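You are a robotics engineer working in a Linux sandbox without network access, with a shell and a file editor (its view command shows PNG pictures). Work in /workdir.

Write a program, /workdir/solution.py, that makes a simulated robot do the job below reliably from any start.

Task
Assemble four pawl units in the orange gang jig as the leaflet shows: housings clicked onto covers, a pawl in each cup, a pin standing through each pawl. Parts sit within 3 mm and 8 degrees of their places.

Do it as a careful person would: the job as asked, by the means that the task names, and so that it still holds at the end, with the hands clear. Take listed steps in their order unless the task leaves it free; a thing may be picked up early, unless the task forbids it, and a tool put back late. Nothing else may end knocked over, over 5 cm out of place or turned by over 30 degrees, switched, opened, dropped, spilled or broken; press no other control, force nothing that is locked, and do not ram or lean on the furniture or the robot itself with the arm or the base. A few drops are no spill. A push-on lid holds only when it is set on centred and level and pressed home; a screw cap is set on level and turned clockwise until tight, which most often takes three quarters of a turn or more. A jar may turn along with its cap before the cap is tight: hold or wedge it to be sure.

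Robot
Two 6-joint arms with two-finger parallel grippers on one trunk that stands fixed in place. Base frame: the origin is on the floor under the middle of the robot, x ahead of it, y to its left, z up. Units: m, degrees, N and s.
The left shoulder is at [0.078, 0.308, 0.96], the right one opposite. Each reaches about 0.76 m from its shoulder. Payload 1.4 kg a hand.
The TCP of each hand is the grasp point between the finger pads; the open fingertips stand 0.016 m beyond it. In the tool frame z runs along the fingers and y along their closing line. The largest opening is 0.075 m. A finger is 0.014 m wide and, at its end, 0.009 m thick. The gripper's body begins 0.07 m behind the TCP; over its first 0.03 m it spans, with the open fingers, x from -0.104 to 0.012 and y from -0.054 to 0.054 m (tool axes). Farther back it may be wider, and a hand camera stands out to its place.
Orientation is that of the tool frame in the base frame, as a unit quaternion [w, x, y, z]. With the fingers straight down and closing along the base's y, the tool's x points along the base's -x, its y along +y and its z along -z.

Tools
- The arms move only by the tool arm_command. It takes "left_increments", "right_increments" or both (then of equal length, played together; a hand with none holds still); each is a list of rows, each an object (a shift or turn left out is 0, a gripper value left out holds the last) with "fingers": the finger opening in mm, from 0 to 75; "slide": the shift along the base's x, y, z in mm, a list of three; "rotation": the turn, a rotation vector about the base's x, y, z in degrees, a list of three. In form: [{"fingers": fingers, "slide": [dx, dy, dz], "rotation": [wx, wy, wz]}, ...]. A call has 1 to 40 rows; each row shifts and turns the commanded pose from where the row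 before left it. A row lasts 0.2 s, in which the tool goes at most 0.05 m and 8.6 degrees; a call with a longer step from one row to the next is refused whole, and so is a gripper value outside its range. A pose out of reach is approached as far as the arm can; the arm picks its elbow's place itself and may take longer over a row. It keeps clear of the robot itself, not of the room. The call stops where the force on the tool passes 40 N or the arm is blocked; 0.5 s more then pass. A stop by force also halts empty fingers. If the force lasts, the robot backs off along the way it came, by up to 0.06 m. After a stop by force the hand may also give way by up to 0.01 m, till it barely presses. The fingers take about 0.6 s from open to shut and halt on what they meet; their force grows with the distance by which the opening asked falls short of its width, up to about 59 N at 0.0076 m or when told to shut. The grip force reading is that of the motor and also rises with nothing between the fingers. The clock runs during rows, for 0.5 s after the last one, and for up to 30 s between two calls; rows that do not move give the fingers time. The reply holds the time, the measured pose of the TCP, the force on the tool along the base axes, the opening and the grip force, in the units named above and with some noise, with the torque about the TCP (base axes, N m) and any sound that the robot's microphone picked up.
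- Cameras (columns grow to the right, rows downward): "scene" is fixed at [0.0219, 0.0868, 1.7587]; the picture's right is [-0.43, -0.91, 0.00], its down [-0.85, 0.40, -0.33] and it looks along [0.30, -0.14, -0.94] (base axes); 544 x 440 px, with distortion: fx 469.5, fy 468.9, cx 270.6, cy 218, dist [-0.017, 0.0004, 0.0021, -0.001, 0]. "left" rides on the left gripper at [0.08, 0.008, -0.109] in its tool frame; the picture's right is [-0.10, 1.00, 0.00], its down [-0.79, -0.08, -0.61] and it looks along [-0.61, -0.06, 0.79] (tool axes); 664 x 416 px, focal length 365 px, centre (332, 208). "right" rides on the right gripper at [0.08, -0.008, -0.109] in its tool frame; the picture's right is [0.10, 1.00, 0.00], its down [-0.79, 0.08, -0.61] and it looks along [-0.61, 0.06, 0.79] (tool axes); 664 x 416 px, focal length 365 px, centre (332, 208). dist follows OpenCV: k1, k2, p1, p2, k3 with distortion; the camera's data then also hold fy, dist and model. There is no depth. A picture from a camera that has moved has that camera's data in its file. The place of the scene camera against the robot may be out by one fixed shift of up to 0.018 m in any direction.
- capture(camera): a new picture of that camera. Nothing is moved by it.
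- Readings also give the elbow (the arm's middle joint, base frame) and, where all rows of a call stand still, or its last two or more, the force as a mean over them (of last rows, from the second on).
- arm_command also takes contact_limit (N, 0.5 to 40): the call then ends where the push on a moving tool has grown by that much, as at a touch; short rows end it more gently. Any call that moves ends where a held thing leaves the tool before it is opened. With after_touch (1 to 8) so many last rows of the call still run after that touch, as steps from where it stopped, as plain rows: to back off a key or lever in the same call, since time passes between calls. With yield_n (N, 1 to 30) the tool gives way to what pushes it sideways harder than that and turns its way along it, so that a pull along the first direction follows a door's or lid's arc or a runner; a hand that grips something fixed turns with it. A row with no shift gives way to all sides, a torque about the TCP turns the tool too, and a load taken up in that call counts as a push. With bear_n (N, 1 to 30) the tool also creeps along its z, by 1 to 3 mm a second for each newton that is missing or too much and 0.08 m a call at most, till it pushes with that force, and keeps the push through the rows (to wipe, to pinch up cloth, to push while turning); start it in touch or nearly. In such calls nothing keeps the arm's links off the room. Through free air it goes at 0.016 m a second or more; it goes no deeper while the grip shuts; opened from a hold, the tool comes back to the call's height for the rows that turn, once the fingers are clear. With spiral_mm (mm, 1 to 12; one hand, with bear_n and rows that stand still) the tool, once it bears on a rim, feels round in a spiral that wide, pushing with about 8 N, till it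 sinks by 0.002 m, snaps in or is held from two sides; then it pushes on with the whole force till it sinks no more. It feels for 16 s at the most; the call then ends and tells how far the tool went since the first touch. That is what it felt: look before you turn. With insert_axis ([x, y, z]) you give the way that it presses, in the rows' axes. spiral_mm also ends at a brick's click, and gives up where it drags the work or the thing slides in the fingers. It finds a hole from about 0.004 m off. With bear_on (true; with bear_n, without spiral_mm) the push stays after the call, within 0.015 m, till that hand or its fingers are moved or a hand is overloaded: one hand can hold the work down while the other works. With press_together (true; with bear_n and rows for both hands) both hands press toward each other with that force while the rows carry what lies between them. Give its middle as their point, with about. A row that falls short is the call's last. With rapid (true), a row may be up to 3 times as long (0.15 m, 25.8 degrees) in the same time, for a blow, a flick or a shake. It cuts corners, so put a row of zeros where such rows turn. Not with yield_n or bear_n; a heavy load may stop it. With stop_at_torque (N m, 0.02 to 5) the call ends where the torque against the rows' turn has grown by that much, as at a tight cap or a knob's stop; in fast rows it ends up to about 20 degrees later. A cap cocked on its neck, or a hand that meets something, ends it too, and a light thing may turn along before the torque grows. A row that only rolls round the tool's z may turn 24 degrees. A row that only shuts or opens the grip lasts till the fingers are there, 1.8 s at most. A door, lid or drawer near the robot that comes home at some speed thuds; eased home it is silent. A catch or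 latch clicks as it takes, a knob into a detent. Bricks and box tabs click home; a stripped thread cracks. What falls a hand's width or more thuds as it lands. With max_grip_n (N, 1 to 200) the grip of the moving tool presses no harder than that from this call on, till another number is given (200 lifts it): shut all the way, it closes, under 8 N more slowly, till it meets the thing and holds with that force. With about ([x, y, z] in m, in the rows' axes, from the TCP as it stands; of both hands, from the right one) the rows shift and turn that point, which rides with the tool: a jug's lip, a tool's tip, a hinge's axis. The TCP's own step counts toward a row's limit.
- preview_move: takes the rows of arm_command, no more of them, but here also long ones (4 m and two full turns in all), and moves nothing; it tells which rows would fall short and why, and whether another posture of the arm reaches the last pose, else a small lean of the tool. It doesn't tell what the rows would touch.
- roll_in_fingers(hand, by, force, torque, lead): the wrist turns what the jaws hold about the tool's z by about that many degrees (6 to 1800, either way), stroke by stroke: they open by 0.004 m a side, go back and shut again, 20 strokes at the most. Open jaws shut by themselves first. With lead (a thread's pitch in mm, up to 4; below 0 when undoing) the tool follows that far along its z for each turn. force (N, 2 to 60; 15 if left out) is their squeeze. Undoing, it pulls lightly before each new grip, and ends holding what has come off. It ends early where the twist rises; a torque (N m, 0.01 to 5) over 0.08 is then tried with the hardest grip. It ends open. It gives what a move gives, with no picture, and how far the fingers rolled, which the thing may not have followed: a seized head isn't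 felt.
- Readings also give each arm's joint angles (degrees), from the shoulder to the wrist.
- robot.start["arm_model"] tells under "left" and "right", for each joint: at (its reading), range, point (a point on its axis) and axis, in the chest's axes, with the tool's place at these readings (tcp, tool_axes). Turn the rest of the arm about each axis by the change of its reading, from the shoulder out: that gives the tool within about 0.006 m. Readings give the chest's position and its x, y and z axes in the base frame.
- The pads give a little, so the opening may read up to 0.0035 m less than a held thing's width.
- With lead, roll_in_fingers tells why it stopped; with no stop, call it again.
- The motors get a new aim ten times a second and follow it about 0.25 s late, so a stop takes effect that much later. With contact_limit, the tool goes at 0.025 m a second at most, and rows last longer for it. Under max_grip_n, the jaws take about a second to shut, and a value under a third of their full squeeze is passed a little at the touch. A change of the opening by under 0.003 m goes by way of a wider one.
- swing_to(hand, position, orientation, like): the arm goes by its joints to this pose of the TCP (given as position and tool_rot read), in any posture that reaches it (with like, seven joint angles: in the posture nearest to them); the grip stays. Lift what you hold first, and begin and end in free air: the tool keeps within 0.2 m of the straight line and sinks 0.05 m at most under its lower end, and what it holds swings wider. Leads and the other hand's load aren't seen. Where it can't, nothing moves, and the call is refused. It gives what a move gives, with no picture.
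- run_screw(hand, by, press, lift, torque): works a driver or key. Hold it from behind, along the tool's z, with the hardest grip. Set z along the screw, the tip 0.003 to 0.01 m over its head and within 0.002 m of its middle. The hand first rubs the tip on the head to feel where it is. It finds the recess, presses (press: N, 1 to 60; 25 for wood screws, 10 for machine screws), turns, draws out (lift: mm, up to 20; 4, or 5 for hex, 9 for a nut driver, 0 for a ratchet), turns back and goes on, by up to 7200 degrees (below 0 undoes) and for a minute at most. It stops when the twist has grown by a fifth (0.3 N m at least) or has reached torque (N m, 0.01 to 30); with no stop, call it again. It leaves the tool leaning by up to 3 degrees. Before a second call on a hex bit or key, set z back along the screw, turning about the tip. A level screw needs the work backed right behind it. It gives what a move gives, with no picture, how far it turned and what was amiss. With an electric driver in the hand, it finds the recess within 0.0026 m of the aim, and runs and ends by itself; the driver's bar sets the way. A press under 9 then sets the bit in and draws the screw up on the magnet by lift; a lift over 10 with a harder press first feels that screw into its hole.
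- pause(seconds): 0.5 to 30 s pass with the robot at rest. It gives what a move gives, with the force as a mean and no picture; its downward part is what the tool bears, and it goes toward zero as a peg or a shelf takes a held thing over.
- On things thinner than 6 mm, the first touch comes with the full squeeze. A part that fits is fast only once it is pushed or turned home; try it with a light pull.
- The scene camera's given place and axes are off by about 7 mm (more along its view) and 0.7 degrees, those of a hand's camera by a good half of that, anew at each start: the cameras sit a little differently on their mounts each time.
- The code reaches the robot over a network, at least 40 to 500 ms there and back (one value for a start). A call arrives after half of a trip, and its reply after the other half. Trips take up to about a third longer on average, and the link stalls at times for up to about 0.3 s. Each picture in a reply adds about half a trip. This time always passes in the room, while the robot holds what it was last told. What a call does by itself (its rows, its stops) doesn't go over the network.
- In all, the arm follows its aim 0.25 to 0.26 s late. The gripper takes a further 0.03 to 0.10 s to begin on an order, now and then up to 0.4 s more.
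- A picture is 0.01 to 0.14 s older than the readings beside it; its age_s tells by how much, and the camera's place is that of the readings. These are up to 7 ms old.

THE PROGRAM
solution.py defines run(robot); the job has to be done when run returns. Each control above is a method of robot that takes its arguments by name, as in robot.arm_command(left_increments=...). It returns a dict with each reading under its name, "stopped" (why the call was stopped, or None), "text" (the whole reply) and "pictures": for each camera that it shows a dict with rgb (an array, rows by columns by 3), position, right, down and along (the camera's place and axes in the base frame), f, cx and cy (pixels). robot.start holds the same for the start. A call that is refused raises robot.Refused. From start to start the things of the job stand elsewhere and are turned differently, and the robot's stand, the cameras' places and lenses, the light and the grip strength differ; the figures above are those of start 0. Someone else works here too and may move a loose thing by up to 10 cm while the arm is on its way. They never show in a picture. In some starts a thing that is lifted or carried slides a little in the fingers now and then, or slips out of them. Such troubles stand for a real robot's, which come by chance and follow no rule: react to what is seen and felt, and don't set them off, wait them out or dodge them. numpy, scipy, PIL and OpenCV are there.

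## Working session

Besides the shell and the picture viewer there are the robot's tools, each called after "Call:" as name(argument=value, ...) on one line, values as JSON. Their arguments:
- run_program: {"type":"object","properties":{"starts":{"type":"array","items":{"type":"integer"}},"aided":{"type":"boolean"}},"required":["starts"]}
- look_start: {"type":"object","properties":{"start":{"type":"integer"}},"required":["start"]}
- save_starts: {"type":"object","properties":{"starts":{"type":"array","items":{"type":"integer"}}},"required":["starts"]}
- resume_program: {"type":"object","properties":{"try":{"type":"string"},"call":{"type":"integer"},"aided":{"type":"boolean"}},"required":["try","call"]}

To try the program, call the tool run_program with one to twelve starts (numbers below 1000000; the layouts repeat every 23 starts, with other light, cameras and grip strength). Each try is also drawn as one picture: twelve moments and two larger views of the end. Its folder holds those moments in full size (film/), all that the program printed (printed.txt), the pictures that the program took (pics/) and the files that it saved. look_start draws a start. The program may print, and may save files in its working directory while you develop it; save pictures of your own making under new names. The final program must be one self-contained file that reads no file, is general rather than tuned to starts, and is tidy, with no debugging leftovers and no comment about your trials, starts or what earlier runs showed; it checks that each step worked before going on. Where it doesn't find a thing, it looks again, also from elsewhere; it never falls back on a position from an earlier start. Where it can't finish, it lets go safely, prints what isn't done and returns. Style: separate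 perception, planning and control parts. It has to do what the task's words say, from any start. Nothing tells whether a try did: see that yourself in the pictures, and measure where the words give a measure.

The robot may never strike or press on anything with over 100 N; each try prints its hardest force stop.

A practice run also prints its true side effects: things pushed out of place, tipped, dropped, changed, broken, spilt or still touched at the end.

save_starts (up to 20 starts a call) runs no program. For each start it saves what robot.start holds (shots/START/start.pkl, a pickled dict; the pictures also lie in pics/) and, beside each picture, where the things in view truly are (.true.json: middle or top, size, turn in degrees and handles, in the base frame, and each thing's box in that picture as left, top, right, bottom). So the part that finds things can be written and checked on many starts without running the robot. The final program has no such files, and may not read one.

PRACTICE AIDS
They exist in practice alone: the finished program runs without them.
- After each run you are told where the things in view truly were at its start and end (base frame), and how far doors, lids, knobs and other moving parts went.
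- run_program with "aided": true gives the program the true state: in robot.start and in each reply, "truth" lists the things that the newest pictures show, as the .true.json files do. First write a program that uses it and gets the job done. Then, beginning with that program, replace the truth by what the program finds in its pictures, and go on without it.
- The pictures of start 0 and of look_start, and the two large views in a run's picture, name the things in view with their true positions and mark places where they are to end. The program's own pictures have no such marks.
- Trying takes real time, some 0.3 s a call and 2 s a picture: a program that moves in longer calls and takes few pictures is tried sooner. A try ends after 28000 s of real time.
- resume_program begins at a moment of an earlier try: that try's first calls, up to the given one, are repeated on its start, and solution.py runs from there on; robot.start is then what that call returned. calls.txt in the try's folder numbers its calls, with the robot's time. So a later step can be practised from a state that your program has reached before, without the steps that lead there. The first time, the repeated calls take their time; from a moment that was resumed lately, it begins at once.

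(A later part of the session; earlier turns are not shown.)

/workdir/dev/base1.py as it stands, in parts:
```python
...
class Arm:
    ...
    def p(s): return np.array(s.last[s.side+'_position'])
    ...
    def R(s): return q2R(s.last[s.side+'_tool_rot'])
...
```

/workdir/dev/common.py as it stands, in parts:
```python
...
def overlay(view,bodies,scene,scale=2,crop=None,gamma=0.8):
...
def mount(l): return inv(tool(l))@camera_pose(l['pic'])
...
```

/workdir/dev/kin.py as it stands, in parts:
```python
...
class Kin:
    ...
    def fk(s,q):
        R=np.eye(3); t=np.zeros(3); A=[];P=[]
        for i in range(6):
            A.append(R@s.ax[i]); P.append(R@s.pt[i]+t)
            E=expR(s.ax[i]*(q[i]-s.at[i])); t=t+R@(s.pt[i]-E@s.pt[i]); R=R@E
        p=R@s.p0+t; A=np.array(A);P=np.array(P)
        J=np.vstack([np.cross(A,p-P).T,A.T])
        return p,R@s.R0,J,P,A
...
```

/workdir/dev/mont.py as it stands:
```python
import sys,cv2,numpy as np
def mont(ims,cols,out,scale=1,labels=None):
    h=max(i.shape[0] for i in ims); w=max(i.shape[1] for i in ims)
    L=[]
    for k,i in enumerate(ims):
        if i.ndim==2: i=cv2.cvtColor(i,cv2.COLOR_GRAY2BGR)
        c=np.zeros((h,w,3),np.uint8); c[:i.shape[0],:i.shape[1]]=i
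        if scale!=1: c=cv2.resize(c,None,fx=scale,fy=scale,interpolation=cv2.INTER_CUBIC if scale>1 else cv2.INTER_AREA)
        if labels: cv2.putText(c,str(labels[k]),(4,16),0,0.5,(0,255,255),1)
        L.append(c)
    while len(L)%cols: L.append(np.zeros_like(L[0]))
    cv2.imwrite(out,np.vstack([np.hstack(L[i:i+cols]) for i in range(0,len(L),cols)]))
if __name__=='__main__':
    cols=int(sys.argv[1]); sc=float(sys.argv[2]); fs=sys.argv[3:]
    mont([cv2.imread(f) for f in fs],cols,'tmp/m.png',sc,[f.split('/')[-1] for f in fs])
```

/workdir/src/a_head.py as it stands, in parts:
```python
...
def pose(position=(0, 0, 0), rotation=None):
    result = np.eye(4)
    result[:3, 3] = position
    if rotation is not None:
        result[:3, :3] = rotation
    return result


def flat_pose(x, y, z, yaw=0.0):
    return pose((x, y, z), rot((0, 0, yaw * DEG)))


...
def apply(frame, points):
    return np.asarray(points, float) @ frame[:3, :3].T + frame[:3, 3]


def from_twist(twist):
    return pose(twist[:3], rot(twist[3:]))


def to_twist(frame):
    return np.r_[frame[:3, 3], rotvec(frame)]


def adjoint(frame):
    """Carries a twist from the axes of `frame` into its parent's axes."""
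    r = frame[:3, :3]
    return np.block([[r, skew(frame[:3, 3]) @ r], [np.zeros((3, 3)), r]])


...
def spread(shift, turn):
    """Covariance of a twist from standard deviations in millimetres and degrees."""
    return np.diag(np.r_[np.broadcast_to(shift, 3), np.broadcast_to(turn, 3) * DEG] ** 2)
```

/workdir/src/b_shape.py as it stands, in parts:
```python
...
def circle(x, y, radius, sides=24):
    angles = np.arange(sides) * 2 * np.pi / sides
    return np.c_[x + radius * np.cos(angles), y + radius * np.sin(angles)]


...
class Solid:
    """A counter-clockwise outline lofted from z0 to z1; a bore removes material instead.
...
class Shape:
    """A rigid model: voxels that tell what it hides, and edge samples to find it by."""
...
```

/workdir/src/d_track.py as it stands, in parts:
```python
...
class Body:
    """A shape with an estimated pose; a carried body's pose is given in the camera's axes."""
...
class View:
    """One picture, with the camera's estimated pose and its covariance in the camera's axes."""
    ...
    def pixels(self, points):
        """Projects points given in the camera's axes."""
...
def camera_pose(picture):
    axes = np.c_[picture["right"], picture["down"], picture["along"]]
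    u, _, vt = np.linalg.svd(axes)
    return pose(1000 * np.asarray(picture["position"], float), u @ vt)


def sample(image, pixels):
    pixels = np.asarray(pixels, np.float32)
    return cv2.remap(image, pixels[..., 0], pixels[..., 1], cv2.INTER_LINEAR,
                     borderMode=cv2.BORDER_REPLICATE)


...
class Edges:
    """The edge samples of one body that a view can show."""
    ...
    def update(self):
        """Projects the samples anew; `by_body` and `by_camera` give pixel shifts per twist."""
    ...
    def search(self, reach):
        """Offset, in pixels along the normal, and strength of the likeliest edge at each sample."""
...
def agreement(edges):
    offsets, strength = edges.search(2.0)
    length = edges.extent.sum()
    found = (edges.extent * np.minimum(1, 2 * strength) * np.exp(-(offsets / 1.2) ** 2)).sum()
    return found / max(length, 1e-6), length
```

```bash
cd /workdir; cat > dev/ba.py <<'E'
import json
class Lite(Shape):
    def _fill_voxels(self): pass
class Model:
    def __init__(s,name,fn,params,voxel,spacing,dark=False,fixed=(),sig=2.0):
        s.name,s.fn,s.p,s.voxel,s.spacing,s.dark,s.sig=name,fn,dict(params),voxel,spacing,dark,sig
        f=f'/workdir/dev/par_{name}.json'
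        if os.path.exists(f): s.p.update({k:v for k,v in json.load(open(f)).items() if k in s.p and k not in fixed})
        s.free=[k for k in s.p if k not in fixed]; s.c={}; s.d={}
    def shape(s,arg=None):
        if arg not in s.c: s.c[arg]=Shape(s.fn(s.p,arg),s.voxel,s.spacing,s.dark)
        return s.c[arg]
    def deriv(s,arg=None):
        if arg not in s.d:
            P=s.shape(arg).points; D=[]
            for k in s.free:
                for h in(1e-4,-1e-4):
                    q=dict(s.p); q[k]+=h; Q=Lite(s.fn(q,arg),s.voxel,s.spacing).points
                    if Q.shape==P.shape and np.abs(Q-P).max()<0.01: break
                D.append((Q-P)/h if Q.shape==P.shape else 0*P)
            s.d[arg]=np.array(D).reshape(len(s.free),len(P),3)
        return s.d[arg]
    def save(s): json.dump({k:round(float(v),3) for k,v in s.p.items()},open(f'/workdir/dev/par_{s.name}.json','w'))
def mk(name,model,frame,cov,carried=False):
    b=Body(name,None,frame,cov,carried); b.model=model; b.prior=frame.copy(); return b
def scene_of(v):
    for b in v.bodies: b.shape=b.model.shape(v.width if b.model.name=='hand' else None)
    return v.bodies
def ba(views,models,reaches,verbose=True):
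    nodes=list(views)
    for v in views:
        for b in v.bodies:
            if not any(b is n for n in nodes): nodes.append(b)
    off={id(n):6*i for i,n in enumerate(nodes)}; N=6*len(nodes)
    for m in models: off[id(m)]=N; N+=len(m.free)
    for reach in reaches:
        blocks=[]
        for v in views:
            sc=scene_of(v)
            for b in sc:
                if getattr(b,'skip',False): continue
                e=Edges(v,b,sc)
                if len(e.index)<3: continue
                o,s=e.search(reach); J=[e.by_camera,e.by_body]; idx=list(range(off[id(v)],off[id(v)]+6))+list(range(off[id(b)],off[id(b)]+6))
                if b.model in models:
                    D=b.model.deriv(v.width if b.model.name=='hand' else None)
                    J.append(np.einsum('knc,nc->nk',D[:,e.index],e.by_point)); idx+=list(range(off[id(b.model)],off[id(b.model)]+len(b.model.free)))
                blocks.append((np.hstack(J),np.array(idx),o,s*e.extent/3,b))
        H0=np.zeros((N,N)); g0=np.zeros(N)
        for n in nodes:
            i=off[id(n)]; W=np.linalg.inv(n.cov+spread(1e-3,1e-4)); H0[i:i+6,i:i+6]=W; g0[i:i+6]=-W@to_twist(inv(n.prior)@n.pose)
        for m in models:
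            i=off[id(m)]; k=len(m.free); H0[i:i+k,i:i+k]=np.eye(k)/m.sig**2*4
        x=np.zeros(N)
        for sc in reach*np.array([0.6,0.4,0.3,0.25]):
            H=H0.copy(); g=g0.copy()
            for J,idx,o,w,b in blocks:
                r=w/(1+((o-J@x[idx])/sc)**2)**2/max(0.5,reach/4)**2
                H[np.ix_(idx,idx)]+=J.T@(J*r[:,None]); g[idx]+=J.T@(r*o)
            x=np.linalg.solve(H,g)
        for n in nodes: n.pose=n.pose@from_twist(x[off[id(n)]:off[id(n)]+6])
        for m in models:
            for j,k in enumerate(m.free): m.p[k]+=x[off[id(m)]+j]
            m.c={}; m.d={}
        if verbose:
            st={}
            for J,idx,o,w,b in blocks: st.setdefault(b.model.name,[]).append((np.abs(o-J@x[idx])[w>0.05]))
            print(reach,{k:(len(np.concatenate(a)),round(float(np.median(np.concatenate(a))),2)) for k,a in st.items()},flush=True)
    C=np.sqrt(np.diag(np.linalg.inv(H)))
    for m in models: print(m.name,' '.join(f'{k}={m.p[k]:.2f}'+('?' if C[off[id(m)]+j]>0.2 else '') for j,k in enumerate(m.free)))
def mkview(l,cov=spread(12,3)):
    v=View(l['pic'],cov=cov.copy()); v.prior=v.pose.copy(); v.width=round(l['read'][l['side']+'_width']*1000,1); v.l=l; v.bodies=[]; return v
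E
cat > dev/models.py <<'E'
def hand_fn(p,w):
    out=[]
    secs=[(p['z3'],-80,p['f2'],p['i2'],p['o2']),(p['z2'],p['b2'],p['f2'],p['i2'],p['o2']),(p['z1'],p['b1'],p['f1'],p['i1'],p['o1']),(16,p['b0'],6,0,p['o0'])]
    for sg in(1,-1):
        def sec(s): 
            y=sorted([sg*(w/2+s[3]),sg*(w/2+s[4])]); return box(s[1],s[2],*y)
        for a,b in zip(secs,secs[1:]): out.append(Solid(sec(a),a[0],b[0],top=sec(b),side='dark' if a is not secs[0] else None))
    out.append(Solid(box(-104,12,-w/2-26,w/2+26),-95,p['z3']+3))
    return out
HAND=Model('hand',hand_fn,dict(z3=-60,z2=-54,z1=-14,b0=-4,b1=-38,b2=-72,f1=7,f2=8,i1=0.5,i2=3,o0=1.6,o1=6,o2=23),0.8,2.0,dark=True,fixed=('z3',))
def jig_fn(p,_):
    T=12
    S=[Solid(box(p['x0'],p['x1'],p['y0'],p['y1']),0,T,rim='orange')]
    for x in(p['x0']+p['bo'],p['x1']-p['bo']):
        for y in(p['y0']+p['bo'],p['y1']-p['bo']): S.append(Solid(circle(x,y,p['br'],16),T,T+p['bh'],side='on orange'))
    for sx in(-1,1):
        for sy in(-1,1):
            x,y=sx*p['px'],sy*p['py']
            S.append(Solid(circle(x,y,p['cr']),T,T+p['ch'],side='on orange'))
            S.append(Solid(box(x+p['k0'],x+p['k1'],y+p['k2'],y+p['k3']),T,T+p['kh'],side='on orange'))
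            S.append(Solid(circle(x,y,p['pr']),T+p['ch'],T+p['ph'],side='any'))
            S.append(Solid(circle(x,y,p['pr']),T+p['ph'],T+p['pt'],top=circle(x,y,p['pq']),rim='white'))
            S.append(Solid(circle(x+p['ax'],y+p['ay'],p['ar'],12),T,T+p['ah'],rim='white',side='on orange'))
            for a,b in((p['lx'],p['ly']),(p['mx'],p['my'])):
                S.append(Solid(circle(x+a,y+b,p['lr'],12),T,T+p['lh'],side='on orange'))
                S.append(Solid(circle(x+a,y+b,p['lr'],12),T+p['lh'],T+p['lt'],top=circle(x+a,y+b,0.5,12),side='any'))
    return S
JIG=Model('jig',jig_fn,dict(x0=-101,x1=101,y0=-101,y1=101,bo=8,br=3.8,bh=1,px=52,py=50,cr=12,ch=14,k0=13,k1=19,k2=-12,k3=12,kh=12,pr=7.8,ph=33,pt=39,pq=5.5,ax=-27,ay=19,ar=2.7,ah=22,lx=21.5,ly=32,mx=21.5,my=-32,lr=2,lh=22,lt=26),0.8,2.0)
E
cat > tmp/t7.py <<'E'
exec(open('dev/common.py').read()); exec(open('dev/ba.py').read()); exec(open('dev/models.py').read())
L=pickle.load(open('dev/data2.pkl','rb'))
V=[]; hands={}
def hand(key,l):
    if key not in hands:
        M=mount(l); hands[key]=mk('hand',HAND,inv(M),spread(4,0.6),True)
    return hands[key]
for i in [0,1,2,3,4,6,43,44,45,46]:
    v=mkview(L[i]); v.bodies=[hand((11,L[i]['side']),L[i])]; V.append(v)
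for s in range(0,14):
    d=pickle.load(open(f'shots/{s}/start.pkl','rb'))
    for c in('left','right'):
        l=dict(read=d,side=c,pic=d['pictures'][c]); v=mkview(l); v.bodies=[hand((s+100,c),l)]; V.append(v)
for v in V:
    b=scene_of(v)[0]; c=b.cov.copy()
    if v.width>70:
        # coarse: grid over shifts
        e=Edges(v,b,[b]); best=(-1,)
        img=cv2.GaussianBlur(v.cue('dark'),(0,0),2)
        for dz in(-8,-4,0,4,8):
            b.pose=pose((0,0,dz))@b.prior; e.update()
            for du in range(-36,37,3):
                g=e.pixels[None]+np.array([[du,dv] for dv in range(-36,37,3)])[:,None]*(140/(apply(b.pose,b.shape.points[e.index])[:,2:]))
                sc=(np.clip(sample(img,g-3*e.normals)-sample(img,g+3*e.normals),-25,25)*e.extent).sum(1)/e.extent.sum()
                if sc.max()>best[0]: best=(sc.max(),du,range(-36,37,3)[sc.argmax()],dz)
        b.pose=pose((best[1]*140/365,best[2]*140/365,best[3]))@b.prior
        r=fit(v,[b],[b]); b.cov=c
ba(V,[HAND],[5,4,3,2,2,2]); HAND.save()
A=np.array([to_twist(inv(b.prior)@b.pose) for b in hands.values()]); A[:,3:]/=DEG
print(A.mean(0),A.std(0),np.abs(A).max(0)); print(A[:8])
mont([overlay(v,scene_of(v),v.bodies,1.4,(0,664,120,416)) for v in [V[0],V[3],V[5],V[7],V[12],V[15]]],2,'tmp/m.png')
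E
time python3 tmp/t7.py
```

```text
5 {'hand': (5205, 0.22)}
4 {'hand': (5109, 0.15)}
3 {'hand': (5058, 0.13)}
2 {'hand': (4871, 0.11)}
2 {'hand': (4793, 0.11)}
2 {'hand': (4809, 0.12)}
hand z2=-52.93? z1=-10.22 b0=-6.29 b1=-27.93 b2=-72.13? f1=5.90 f2=6.45 i1=0.54 i2=5.07 o0=2.71 o1=7.54 o2=24.98?
[-0.73 -0.18 -2.45 -0.01  0.24 -0.02] [4.18 2.46 3.62 0.27 0.24 0.21] [ 9.97  6.41 10.71  0.55  0.63  0.47]
[[ 3.86 -2.61 -0.12  0.09  0.37  0.3 ]
 [-2.4   1.01 -4.89 -0.17 -0.03  0.13]
 [-7.18  6.41 -3.17 -0.18  0.48 -0.25]
 [-1.8  -0.82 -5.18  0.15  0.26  0.19]
 [-4.01 -1.85 -8.76 -0.42  0.05  0.02]
 [ 5.17  1.44 -6.45  0.11  0.23 -0.03]
 [ 6.    2.53 -7.23 -0.21  0.06 -0.14]
 [-2.77  0.55  1.82 -0.15 -0.09 -0.06]]
real	0m50.311s
user	0m49.362s
sys	0m0.858s
```

View /workdir/tmp/m.png

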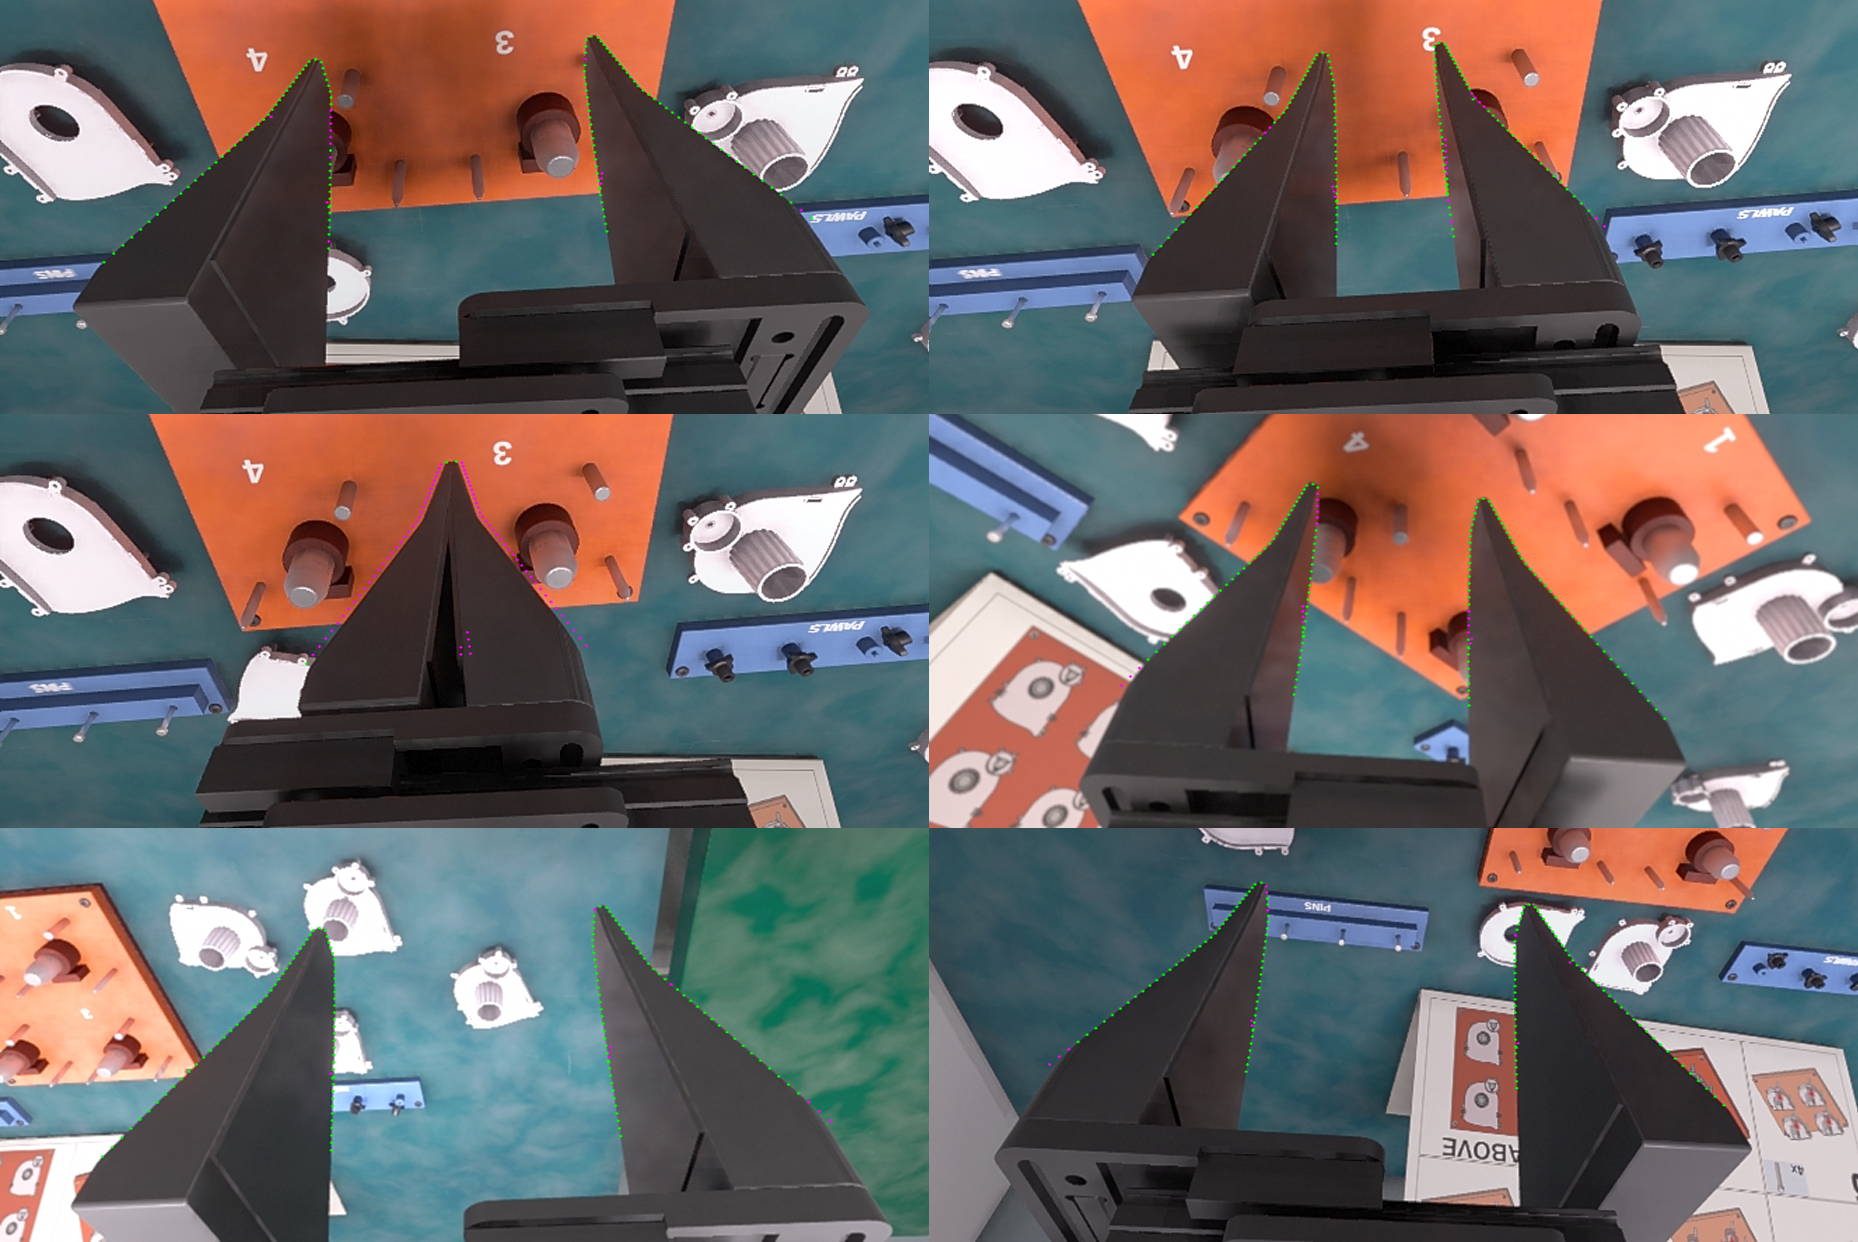

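```bash
cd /workdir; cat >> dev/ba.py <<'E'
def fit_hand(v,b):
    c=b.cov.copy(); b.shape=b.model.shape(v.width)
    e=Edges(v,b,[b]); best=(-1,)
    img=cv2.GaussianBlur(v.cue('dark'),(0,0),2)
    for dz in(-8,-4,0,4,8):
        b.pose=pose((0,0,dz))@b.prior; e.update()
        for du in range(-36,37,3):
            g=e.pixels[None]+np.array([[du,dv] for dv in range(-36,37,3)])[:,None]*(140/(apply(b.pose,b.shape.points[e.index])[:,2:]))
            sc=(np.clip(sample(img,g-3*e.normals)-sample(img,g+3*e.normals),-25,25)*e.extent).sum(1)/e.extent.sum()
            if sc.max()>best[0]: best=(sc.max(),du,range(-36,37,3)[sc.argmax()],dz)
    b.pose=pose((best[1]*140/365,best[2]*140/365,best[3]))@b.prior
    r=fit(v,[b],[b]); b.cov=c
E
cat > tmp/t8.py <<'E'
exec(open('dev/common.py').read()); exec(open('dev/ba.py').read()); exec(open('dev/models.py').read())
L=pickle.load(open('dev/data1.pkl','rb')); P0=pickle.load(open('tmp/poses0.pkl','rb'))
hands={}
for i in(0,37):
    hands[L[i]['side']]=b=mk('hand',HAND,inv(mount(L[i])),spread(4,0.4),True); fit_hand(mkview(L[i]),b); b.skip=True
J=mk('jig',JIG,flat_pose(395,-40,740),spread(0,0))
V=[]
for i,p in P0.items():
    v=mkview(L[i]); v.pose=p; v.bodies=[J,hands[L[i]['side']]]; V.append(v)
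JIG.free.remove('py')
ba(V,[JIG],[8,8,6,5,4,3,3,2,2,2]); JIG.save()
mont([overlay(v,scene_of(v)[:1],v.bodies,1.9,(100,590,0,270)) for v in [V[0],V[5],V[11],V[12],V[14],V[19]]],2,'tmp/m.png')
pickle.dump({i:v.pose for i,v in zip(P0,V)},open('tmp/poses1.pkl','wb'))
E
time python3 tmp/t8.py
```

```text
8 {'jig': (27604, 0.23)}
8 {'jig': (27820, 0.18)}
6 {'jig': (27806, 0.17)}
5 {'jig': (27228, 0.16)}
4 {'jig': (27685, 0.16)}
3 {'jig': (27311, 0.15)}
3 {'jig': (27379, 0.15)}
2 {'jig': (27081, 0.15)}
2 {'jig': (27026, 0.15)}
2 {'jig': (27019, 0.15)}
jig x0=-101.87 x1=101.80 y0=-99.87 y1=99.96 bo=7.88 br=3.80 bh=1.52 px=51.98 cr=12.82 ch=14.66 k0=13.28 k1=20.75 k2=-11.73 k3=11.69 kh=14.09 pr=8.58 ph=30.30 pt=35.51 pq=5.30 ax=-27.67 ay=18.44 ar=3.08 ah=20.43 lx=21.17 ly=32.17 mx=21.16 my=-32.20 lr=2.41 lh=23.09 lt=28.60
real	1m48.602s
user	1m48.953s
sys	0m0.702s
```

View /workdir/tmp/m.png

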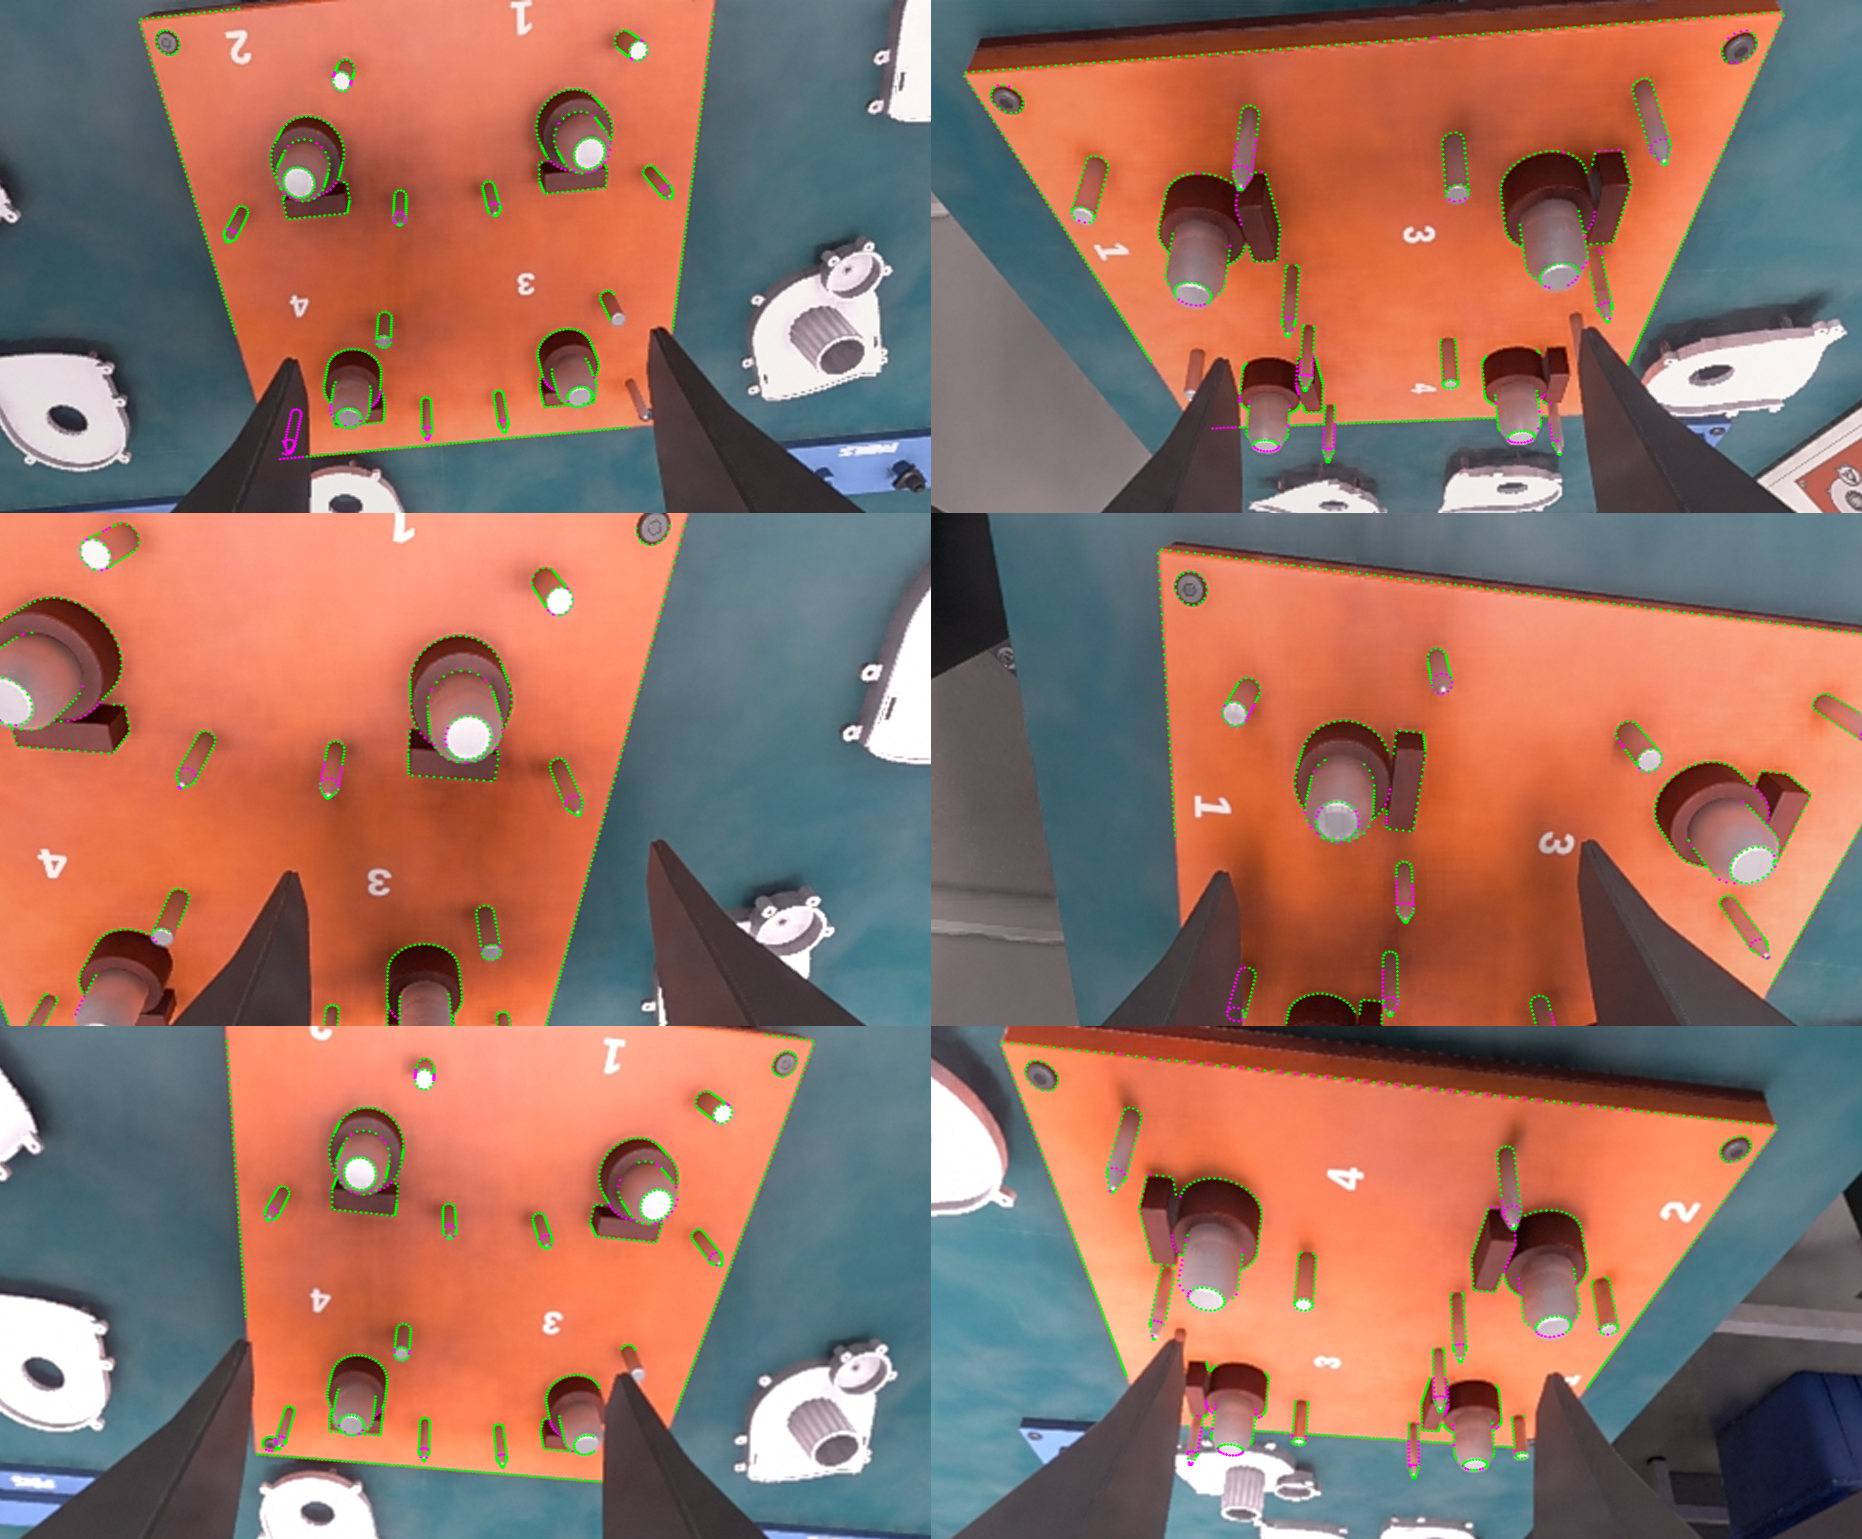

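```bash
cd /workdir; cat > tmp/t9.py <<'E'
exec(open('dev/common.py').read()); exec(open('dev/ba.py').read()); exec(open('dev/models.py').read())
from kin import Kin
L=pickle.load(open('dev/data1.pkl','rb')); P=pickle.load(open('tmp/poses1.pkl','rb')); st=pickle.load(open('shots/0/start.pkl','rb'))
K={s:Kin(st,s) for s in('left','right')}
def feats(l):
    k=K[l['side']]; q=np.radians(np.array(l['read'][l['side']+'_joint angles'])[k.idx]); p,R,J,Pt,A=k.fk(q); Pt=Pt*1000; p=p*1000
    C=camera_pose(l['pic']); S=np.vstack([np.cross(Pt,A).T,A.T]); B=adjoint(inv(C))@S
    coms=[(1,(Pt[1]+Pt[2])/2,1.2),(2,(Pt[2]+Pt[3])/2,1.0),(3,Pt[4],0.45),(4,Pt[5],0.4),(5,p+R@np.array([-40,0,-90]),0.7)]
    tau=np.array([sum(np.cross(c-Pt[j],[0,0,-9.81*m])@A[j] for i,c,m in coms if i>=j)/1000 for j in range(6)])
    return C,B,tau,q
for mode in('off','off+sag','off+sag+scale'):
    rows=[];res=[]
    for i,T in P.items():
        l=L[i]; C,B,tau,q=feats(l); a=int(l['side']=='right')
        r=to_twist(inv(C)@T); A=np.zeros((6,6+2*24)); A[:,:6]=adjoint(inv(C)@flat_pose(395,-40,740))
        o=6+24*a; A[:,o:o+6]=B; A[:,o+6:o+12]=np.eye(6)
        if 'sag' in mode: A[:,o+12:o+18]=B*tau
        if 'scale' in mode: A[:,o+18:o+24]=B*(q-K[l['side']].at)
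        rows.append(A);res.append(r)
    W=np.r_[[1/1.0]*3,[1/(0.3*DEG)]*3]
    A=np.vstack([a*W[:,None] for a in rows]); r=np.concatenate([x*W for x in res])
    sig=np.r_[20,20,3,1e-5,1e-5,0.1*DEG,np.tile(np.r_[[2*DEG]*6,4,4,4,[0.4*DEG]*3,[0.5*DEG]*6,[0.02]*6],2)]
    x=np.linalg.solve(A.T@A+np.diag(1/sig**2),A.T@r); e=np.array([rr-a@x for a,rr in zip(rows,res)]); e[:,3:]/=DEG
    print(mode,'rms',e.std(0),'jig',x[:3])
    for a in(0,1):
        o=6+24*a; print('  off',x[o:o+6]/DEG,'mount',x[o+6:o+9],x[o+9:o+12]/DEG,'sag',x[o+12:o+18]/DEG,'scale',x[o+18:o+24]*100)
    if mode=='off+sag':
        for (i,T),ee in zip(P.items(),e):
            C,B,tau,q=feats(L[i]); ee=ee.copy(); ee[3:]*=DEG
            print(i,'joint res',np.linalg.solve(B,ee)/DEG,'tau',tau)
E
python3 tmp/t9.py
```

```text
off rms [0.82 0.83 0.59 0.1  0.14 0.14] jig [ 12.16 -10.94  -1.63]
  off [-0.22  0.72  0.35  1.81  1.25  0.76] mount [-7.39 -6.34 -2.6 ] [-0.15 -0.18  0.03] sag [0. 0. 0. 0. 0. 0.] scale [0. 0. 0. 0. 0. 0.]
  off [-0.03 -0.09  1.32  0.24  0.08 -0.57] mount [ 1.45 -3.02  2.61] [0.12 0.1  0.01] sag [0. 0. 0. 0. 0. 0.] scale [0. 0. 0. 0. 0. 0.]
off+sag rms [0.81 0.78 0.52 0.09 0.12 0.14] jig [ 12.74 -10.57  -2.31]
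  off [-0.14  0.63 -0.02  1.87  1.25  0.81] mount [-7.39 -6.5  -2.37] [-0.15 -0.18  0.02] sag [ 0.   -0.    0.06  0.29 -0.01  0.02] scale [0. 0. 0. 0. 0. 0.]
  off [-0.03 -1.01 -0.13  0.32  0.1  -0.55] mount [ 1.43 -3.26  2.88] [0.12 0.1  0.01] sag [ 0.    0.08  0.3   0.21 -0.07  0.01] scale [0. 0. 0. 0. 0. 0.]
0 joint res [ 0.04 -0.03  0.06 -0.03  0.03  0.12] tau [ 0.   11.26  5.21  0.16  0.02 -0.  ]
1 joint res [ 0.18 -0.09  0.25 -0.19  0.02  0.15] tau [ 0.   11.3   5.19  0.14  0.01  0.  ]
2 joint res [ 0.18 -0.1   0.18 -0.08  0.03  0.13] tau [ 0.   11.59  5.22  0.16 -0.01  0.  ]
3 joint res [ 0.15 -0.    0.02 -0.03  0.03  0.18] tau [ 0.   11.68  5.21  0.16 -0.02  0.  ]
4 joint res [-0.09  0.04 -0.05  0.07 -0.05  0.08] tau [ 0.   11.74  5.24  0.17 -0.03  0.  ]
5 joint res [ 0.16  0.14 -0.45  0.42  0.11 -0.18] tau [ 0.    9.47  5.32  0.59  0.2  -0.  ]
6 joint res [-0.16 -0.05  0.05 -0.02 -0.11 -0.29] tau [ 0.    8.32  5.38  0.84  0.08 -0.  ]
7 joint res [ 0.11 -0.02 -0.1   0.13 -0.   -0.2 ] tau [ 0.    8.98  5.34  0.57  0.24 -0.01]
8 joint res [-0.13 -0.03 -0.1   0.2   0.03 -0.07] tau [ 0.   10.52  5.31  0.34  0.18 -0.  ]
9 joint res [-0.15  0.04  0.26 -0.24 -0.2  -0.25] tau [ 0.    8.49  5.37  0.76 -0.02 -0.01]
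10 joint res [ 0.21 -0.01 -0.1   0.    0.2   0.14] tau [ 0.    9.61  4.85  0.19  0.02 -0.  ]
11 joint res [-0.1   0.   -0.11  0.03  0.    0.04] tau [ 0.   10.49  4.98  0.16  0.02 -0.  ]
12 joint res [-0.21  0.08 -0.05 -0.03  0.11  0.03] tau [ 0.   10.87  4.99  0.13 -0.01 -0.  ]
13 joint res [-0.2   0.08 -0.04  0.02 -0.1  -0.05] tau [ 0.    9.91  4.85  0.15 -0.03 -0.  ]
37 joint res [-0.07 -0.05  0.14 -0.08 -0.03  0.15] tau [ 0.    9.54  5.21  0.16  0.02 -0.  ]
38 joint res [ 0.19 -0.13  0.3  -0.29  0.04  0.22] tau [ 0.    9.66  5.19  0.14  0.   -0.  ]
39 joint res [ 0.15 -0.    0.03  0.01  0.06  0.14] tau [ 0.    9.96  5.2   0.16 -0.01  0.  ]
40 joint res [ 0.02 -0.02  0.09 -0.1   0.04  0.24] tau [ 0.   10.04  5.2   0.16 -0.02  0.  ]
41 joint res [-0.14  0.15 -0.   -0.09 -0.01  0.11] tau [ 0.   10.11  5.18  0.18 -0.03  0.  ]
42 joint res [ 0.12  0.11 -0.31  0.25  0.08 -0.11] tau [ 0.    8.41  5.1   0.46  0.23 -0.  ]
43 joint res [-0.12  0.15 -0.21  0.21  0.13 -0.31] tau [ 0.    6.98  5.21  0.79  0.12 -0.  ]
44 joint res [ 0.07 -0.22  0.05  0.08 -0.11 -0.16] tau [ 0.    7.98  5.12  0.43  0.26 -0.01]
45 joint res [-0.16 -0.28  0.16 -0.04 -0.02 -0.04] tau [ 0.    9.39  5.12  0.26  0.18 -0.  ]
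46 joint res [-0.    0.21 -0.13  0.11  0.08 -0.2 ] tau [ 0.    6.96  5.24  0.77  0.02 -0.01]
off+sag+scale rms [0.77 0.73 0.47 0.08 0.09 0.13] jig [13.08 -9.24 -3.26]
  off [ 1.03  1.2  -0.2   1.85  1.26  0.96] mount [-7.32 -5.29 -3.67] [-0.16 -0.18  0.01] sag [ 0.   -0.04  0.05  0.24  0.02  0.01] scale [-1.47  0.09 -0.13 -0.04 -0.25 -0.01]
  off [ 0.42 -0.02  0.05 -0.26  0.1  -0.58] mount [ 1.32 -1.83  1.03] [0.11 0.09 0.  ] sag [ 0.   -0.04  0.35  0.14 -0.02  0.01] scale [-0.72 -0.15 -1.49 -0.94  0.18 -0.08]
```

```bash
cd /workdir; cat > tmp/t10.py <<'E'
exec(open('dev/common.py').read()); exec(open('dev/ba.py').read()); exec(open('dev/models.py').read())
from kin import Kin
L=pickle.load(open('dev/data2.pkl','rb')); st=pickle.load(open('shots/11/start.pkl','rb')); k=Kin(st,'left')
h=mk('hand',HAND,inv(mount(L[0])),spread(4,0.4),True); fit_hand(mkview(L[0]),h)
J=mk('jig',JIG,flat_pose(345,60,740),spread(0,0)); E=None; q0=None
for i in [0,6]+list(range(7,33))+[39,40,41,42]:
    l=L[i]; v=mkview(l); v.bodies=[J,h]; sc=scene_of(v); C=v.pose.copy()
    if E is None: r=fit(v,[J],sc,(40,40,30,30,20,20,14,10,7,5,3,2,2))
    else: v.pose=C@E; v.cov=spread(3,1); r=fit(v,[J],sc,(8,5,3,2,2))
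    E=inv(C)@v.pose
    q=np.radians(np.array(l['read']['left_joint angles'])[k.idx]); p,R,Jq,Pt,A=k.fk(q); B=adjoint(inv(C))@np.vstack([np.cross(Pt*1000,A).T,A.T])
    if q0 is None: q0=q; E0=E; C0=C; V0=v.pose
    print(i,l['tag'],'motor',np.linalg.solve(B,to_twist(inv(C0)@C))/DEG,'link-motor',np.linalg.solve(B,to_twist(E@inv(E0)))/DEG,'tip',apply(v.pose@h.pose,[0,0,16]),round(r[0][0],2))
E
python3 tmp/t10.py
```

```text
0 finger motor [-0.  0. -0.  0.  0.  0.] link-motor [ 0. -0.  0. -0. -0.  0.] tip [336.5   71.35 811.31] 0.84
6 finger motor [ 0.03  0.09 -0.08 -0.17  0.4   0.05] link-motor [ 0.03 -0.03  0.08 -0.01  0.07 -0.01] tip [337.73  71.88 810.72] 0.85
7 step x motor [-0.03  0.1  -0.1  -0.14  0.4   0.04] link-motor [ 0.09 -0.04  0.1  -0.05  0.08 -0.  ] tip [337.73  71.86 810.68] 0.86
8 step x motor [-0.02  0.14 -0.17 -0.14  0.4   0.04] link-motor [ 0.08 -0.01  0.08 -0.08  0.09  0.01] tip [338.23  71.5  810.6 ] 0.85
9 step x motor [-0.18  0.43 -0.59 -0.16  0.4  -0.03] link-motor [ 0.23  0.05 -0.03 -0.05  0.07  0.04] tip [340.23  70.16 810.34] 0.84
10 step x motor [-0.18  0.55 -0.76 -0.15  0.4  -0.03] link-motor [ 0.23  0.03  0.01 -0.08  0.09  0.05] tip [340.76  69.8  810.16] 0.85
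11 step x motor [-0.2   0.86 -1.18 -0.01  0.4  -0.03] link-motor [ 0.2   0.01  0.04 -0.1   0.09  0.01] tip [341.98  69.31 809.81] 0.84
12 step x motor [-0.38  1.01 -1.37  0.1   0.4  -0.2 ] link-motor [ 0.22 -0.    0.04 -0.09  0.07  0.04] tip [342.79  70.01 809.68] 0.84
13 step x motor [-0.36  0.99 -1.35  0.08  0.41 -0.18] link-motor [ 0.19  0.01  0.04 -0.09  0.06  0.02] tip [342.82  70.03 809.65] 0.84
14 step x motor [-0.26  1.01 -1.38  0.09  0.4  -0.18] link-motor [ 0.1  -0.    0.04 -0.07  0.07  0.01] tip [342.82  70.03 809.71] 0.83
15 step x motor [-0.27  1.   -1.2   0.06  0.4  -0.17] link-motor [ 0.1   0.01  0.03 -0.01  0.06  0.01] tip [341.88  70.69 809.15] 0.84
16 step x motor [-0.17  1.01 -0.82  0.06  0.39 -0.12] link-motor [ 0.02 -0.02  0.08 -0.03  0.07 -0.  ] tip [339.65  72.18 807.82] 0.85
17 step x motor [-0.17  1.   -0.8   0.05  0.39 -0.12] link-motor [ 0.    0.    0.03  0.02  0.05 -0.03] tip [339.63  72.2  807.87] 0.84
18 step x motor [-0.08  0.61 -0.29  0.03  0.4   0.  ] link-motor [-0.07  0.04  0.03  0.    0.05 -0.04] tip [337.8   73.32 808.25] 0.84
19 step x motor [ 0.03  0.52 -0.02 -0.16  0.4   0.11] link-motor [-0.09  0.02  0.04 -0.    0.06 -0.06] tip [336.94  73.26 807.82] 0.85
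20 step x motor [ 0.1   0.46  0.14 -0.28  0.39  0.16] link-motor [-0.07  0.    0.1  -0.03  0.08 -0.04] tip [336.14  73.18 807.41] 0.85
21 step y motor [ 0.04  0.24  0.39 -0.29  0.39  0.14] link-motor [-0.    0.02  0.04 -0.02  0.08 -0.01] tip [335.59  73.54 807.99] 0.85
22 step y motor [ 0.02  0.17  0.61 -0.44  0.39  0.14] link-motor [ 0.02  0.01  0.07 -0.04  0.07 -0.03] tip [335.07  73.91 807.58] 0.85
23 step y motor [-0.09  0.04  0.63 -0.5   0.4   0.1 ] link-motor [ 0.13  0.02  0.06 -0.06  0.08  0.03] tip [335.5   73.6  808.11] 0.85
24 step y motor [-0.14 -0.1   0.93 -0.56  0.4   0.1 ] link-motor [ 0.16  0.08 -0.01 -0.03  0.05  0.01] tip [334.6   74.29 807.82] 0.84
25 step y motor [-0.19 -0.21  1.06 -0.62  0.41  0.01] link-motor [ 0.2   0.04 -0.03  0.02  0.05  0.02] tip [334.44  74.55 808.3 ] 0.85
26 step y motor [-0.19 -0.2   1.05 -0.6   0.41  0.  ] link-motor [ 0.2   0.02 -0.01 -0.    0.05  0.02] tip [334.46  74.57 808.31] 0.85
27 step y motor [-0.13 -0.19  1.06 -0.63  0.4   0.01] link-motor [ 0.14  0.02 -0.03  0.03  0.05  0.01] tip [334.48  74.57 808.32] 0.85
28 step y motor [-0.04 -0.2   1.02 -0.59  0.41  0.03] link-motor [ 0.06  0.03 -0.01 -0.03  0.07  0.01] tip [334.62  74.43 808.38] 0.85
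29 step y motor [-0.01 -0.17  0.74 -0.52  0.4   0.03] link-motor [ 0.03 -0.    0.09 -0.12  0.08  0.01] tip [335.64  73.72 808.97] 0.85
30 step y motor [ 0.03 -0.1   0.41 -0.58  0.38  0.06] link-motor [-0.   -0.05  0.1  -0.08  0.11  0.03] tip [337.41  72.41 809.94] 0.84
31 step y motor [ 0.11  0.15  0.02 -0.51  0.38  0.14] link-motor [-0.04 -0.08  0.17 -0.13  0.11  0.01] tip [338.34  71.25 809.79] 0.84
32 step y motor [ 0.2   0.16  0.   -0.52  0.38  0.23] link-motor [-0.04 -0.09  0.17 -0.12  0.12  0.  ] tip [338.07  70.81 809.81] 0.84
39 pretouch motor [ 0.96  6.88 -5.   -2.53  0.1  -0.88] link-motor [ 0.05  0.    0.12 -0.01  0.09 -0.15] tip [351.04  54.12 783.02] 0.83
40 touch motor [ 0.94 10.66 -4.39 -6.67 -0.1  -0.67] link-motor [ 0.01 -0.02  0.11 -0.    0.1  -0.16] tip [350.37  54.34 754.59] 0.76
41 touch motor [ 0.95 10.85 -4.47 -7.04 -0.11 -0.65] link-motor [-0.05 -0.11  0.12  0.2   0.1  -0.18] tip [350.96  54.3  753.99] 0.75
42 touch motor [ 0.96 10.33 -4.2  -6.13 -0.12 -0.69] link-motor [-0.07 -0.02  0.17 -0.16  0.09 -0.14] tip [349.16  55.62 756.28] 0.76
```

```bash
cd /workdir; cat > tmp/t11.py <<'E'
exec(open('dev/common.py').read()); exec(open('dev/ba.py').read()); exec(open('dev/models.py').read())
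L=pickle.load(open('dev/data2.pkl','rb'))
H={}
for i in(0,43):
    h=mk('hand',HAND,inv(mount(L[i])),spread(4,0.4),True); fit_hand(mkview(L[i]),h); H[L[i]['side']]=h
J=mk('jig',JIG,flat_pose(345,60,740),spread(0,0)); V={}
for i in [33,34,41]:
    l=L[i]; v=mkview(l); v.bodies=[J,H[l['side']]]; sc=scene_of(v)
    r=fit(v,[J],sc,(40,40,30,30,20,20,14,10,7,5,3,2,2)); V[i]=v; print(r,v.width)
lh=Body('lh',HAND.shape(V[34].width),V[34].pose@H['left'].pose)
sc=scene_of(V[33])+[lh]
a=overlay(V[33],[lh],sc,6,(220,380,190,340),0.6)
b=overlay(V[41],[],sc,6,(240,400,100,250),0.8)
mont([a,b],2,'tmp/m.png')
for i in range(7):
    v=mkview(L[i]); out=[]
    for dw in np.arange(-2,1.1,0.25):
        b=Body('h',HAND.shape(round(v.width+dw,2)),H['left'].pose,carried=True); out.append((agreement(Edges(v,b,[b]))[0],dw))
    print(v.width,max(out),L[i]['read']['left_grasp_force'])
E
python3 tmp/t11.py
```

```text
[(np.float64(0.7865623810569309), np.float64(2502.134383017573))] 74.8
[(np.float64(0.8630026313807043), np.float64(2361.1518668812205))] 20.0
[(np.float64(0.7514677372975967), np.float64(3365.344698999818))] 0.1
75.0 (np.float64(0.8819713429062725), np.float64(0.0)) 0.0
60.2 (np.float64(0.878020218725744), np.float64(-0.25)) 0.1
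44.9 (np.float64(0.8428406519540216), np.float64(0.0)) 0.2
30.1 (np.float64(0.8188194030936266), np.float64(0.0)) 0.2
14.8 (np.float64(0.8442226505990647), np.float64(0.0)) 0.0
8.0 (np.float64(0.7660183450444887), np.float64(0.0)) 0.0
0.0 (np.float64(0.6946457639363399), np.float64(-2.0)) 44.6
```

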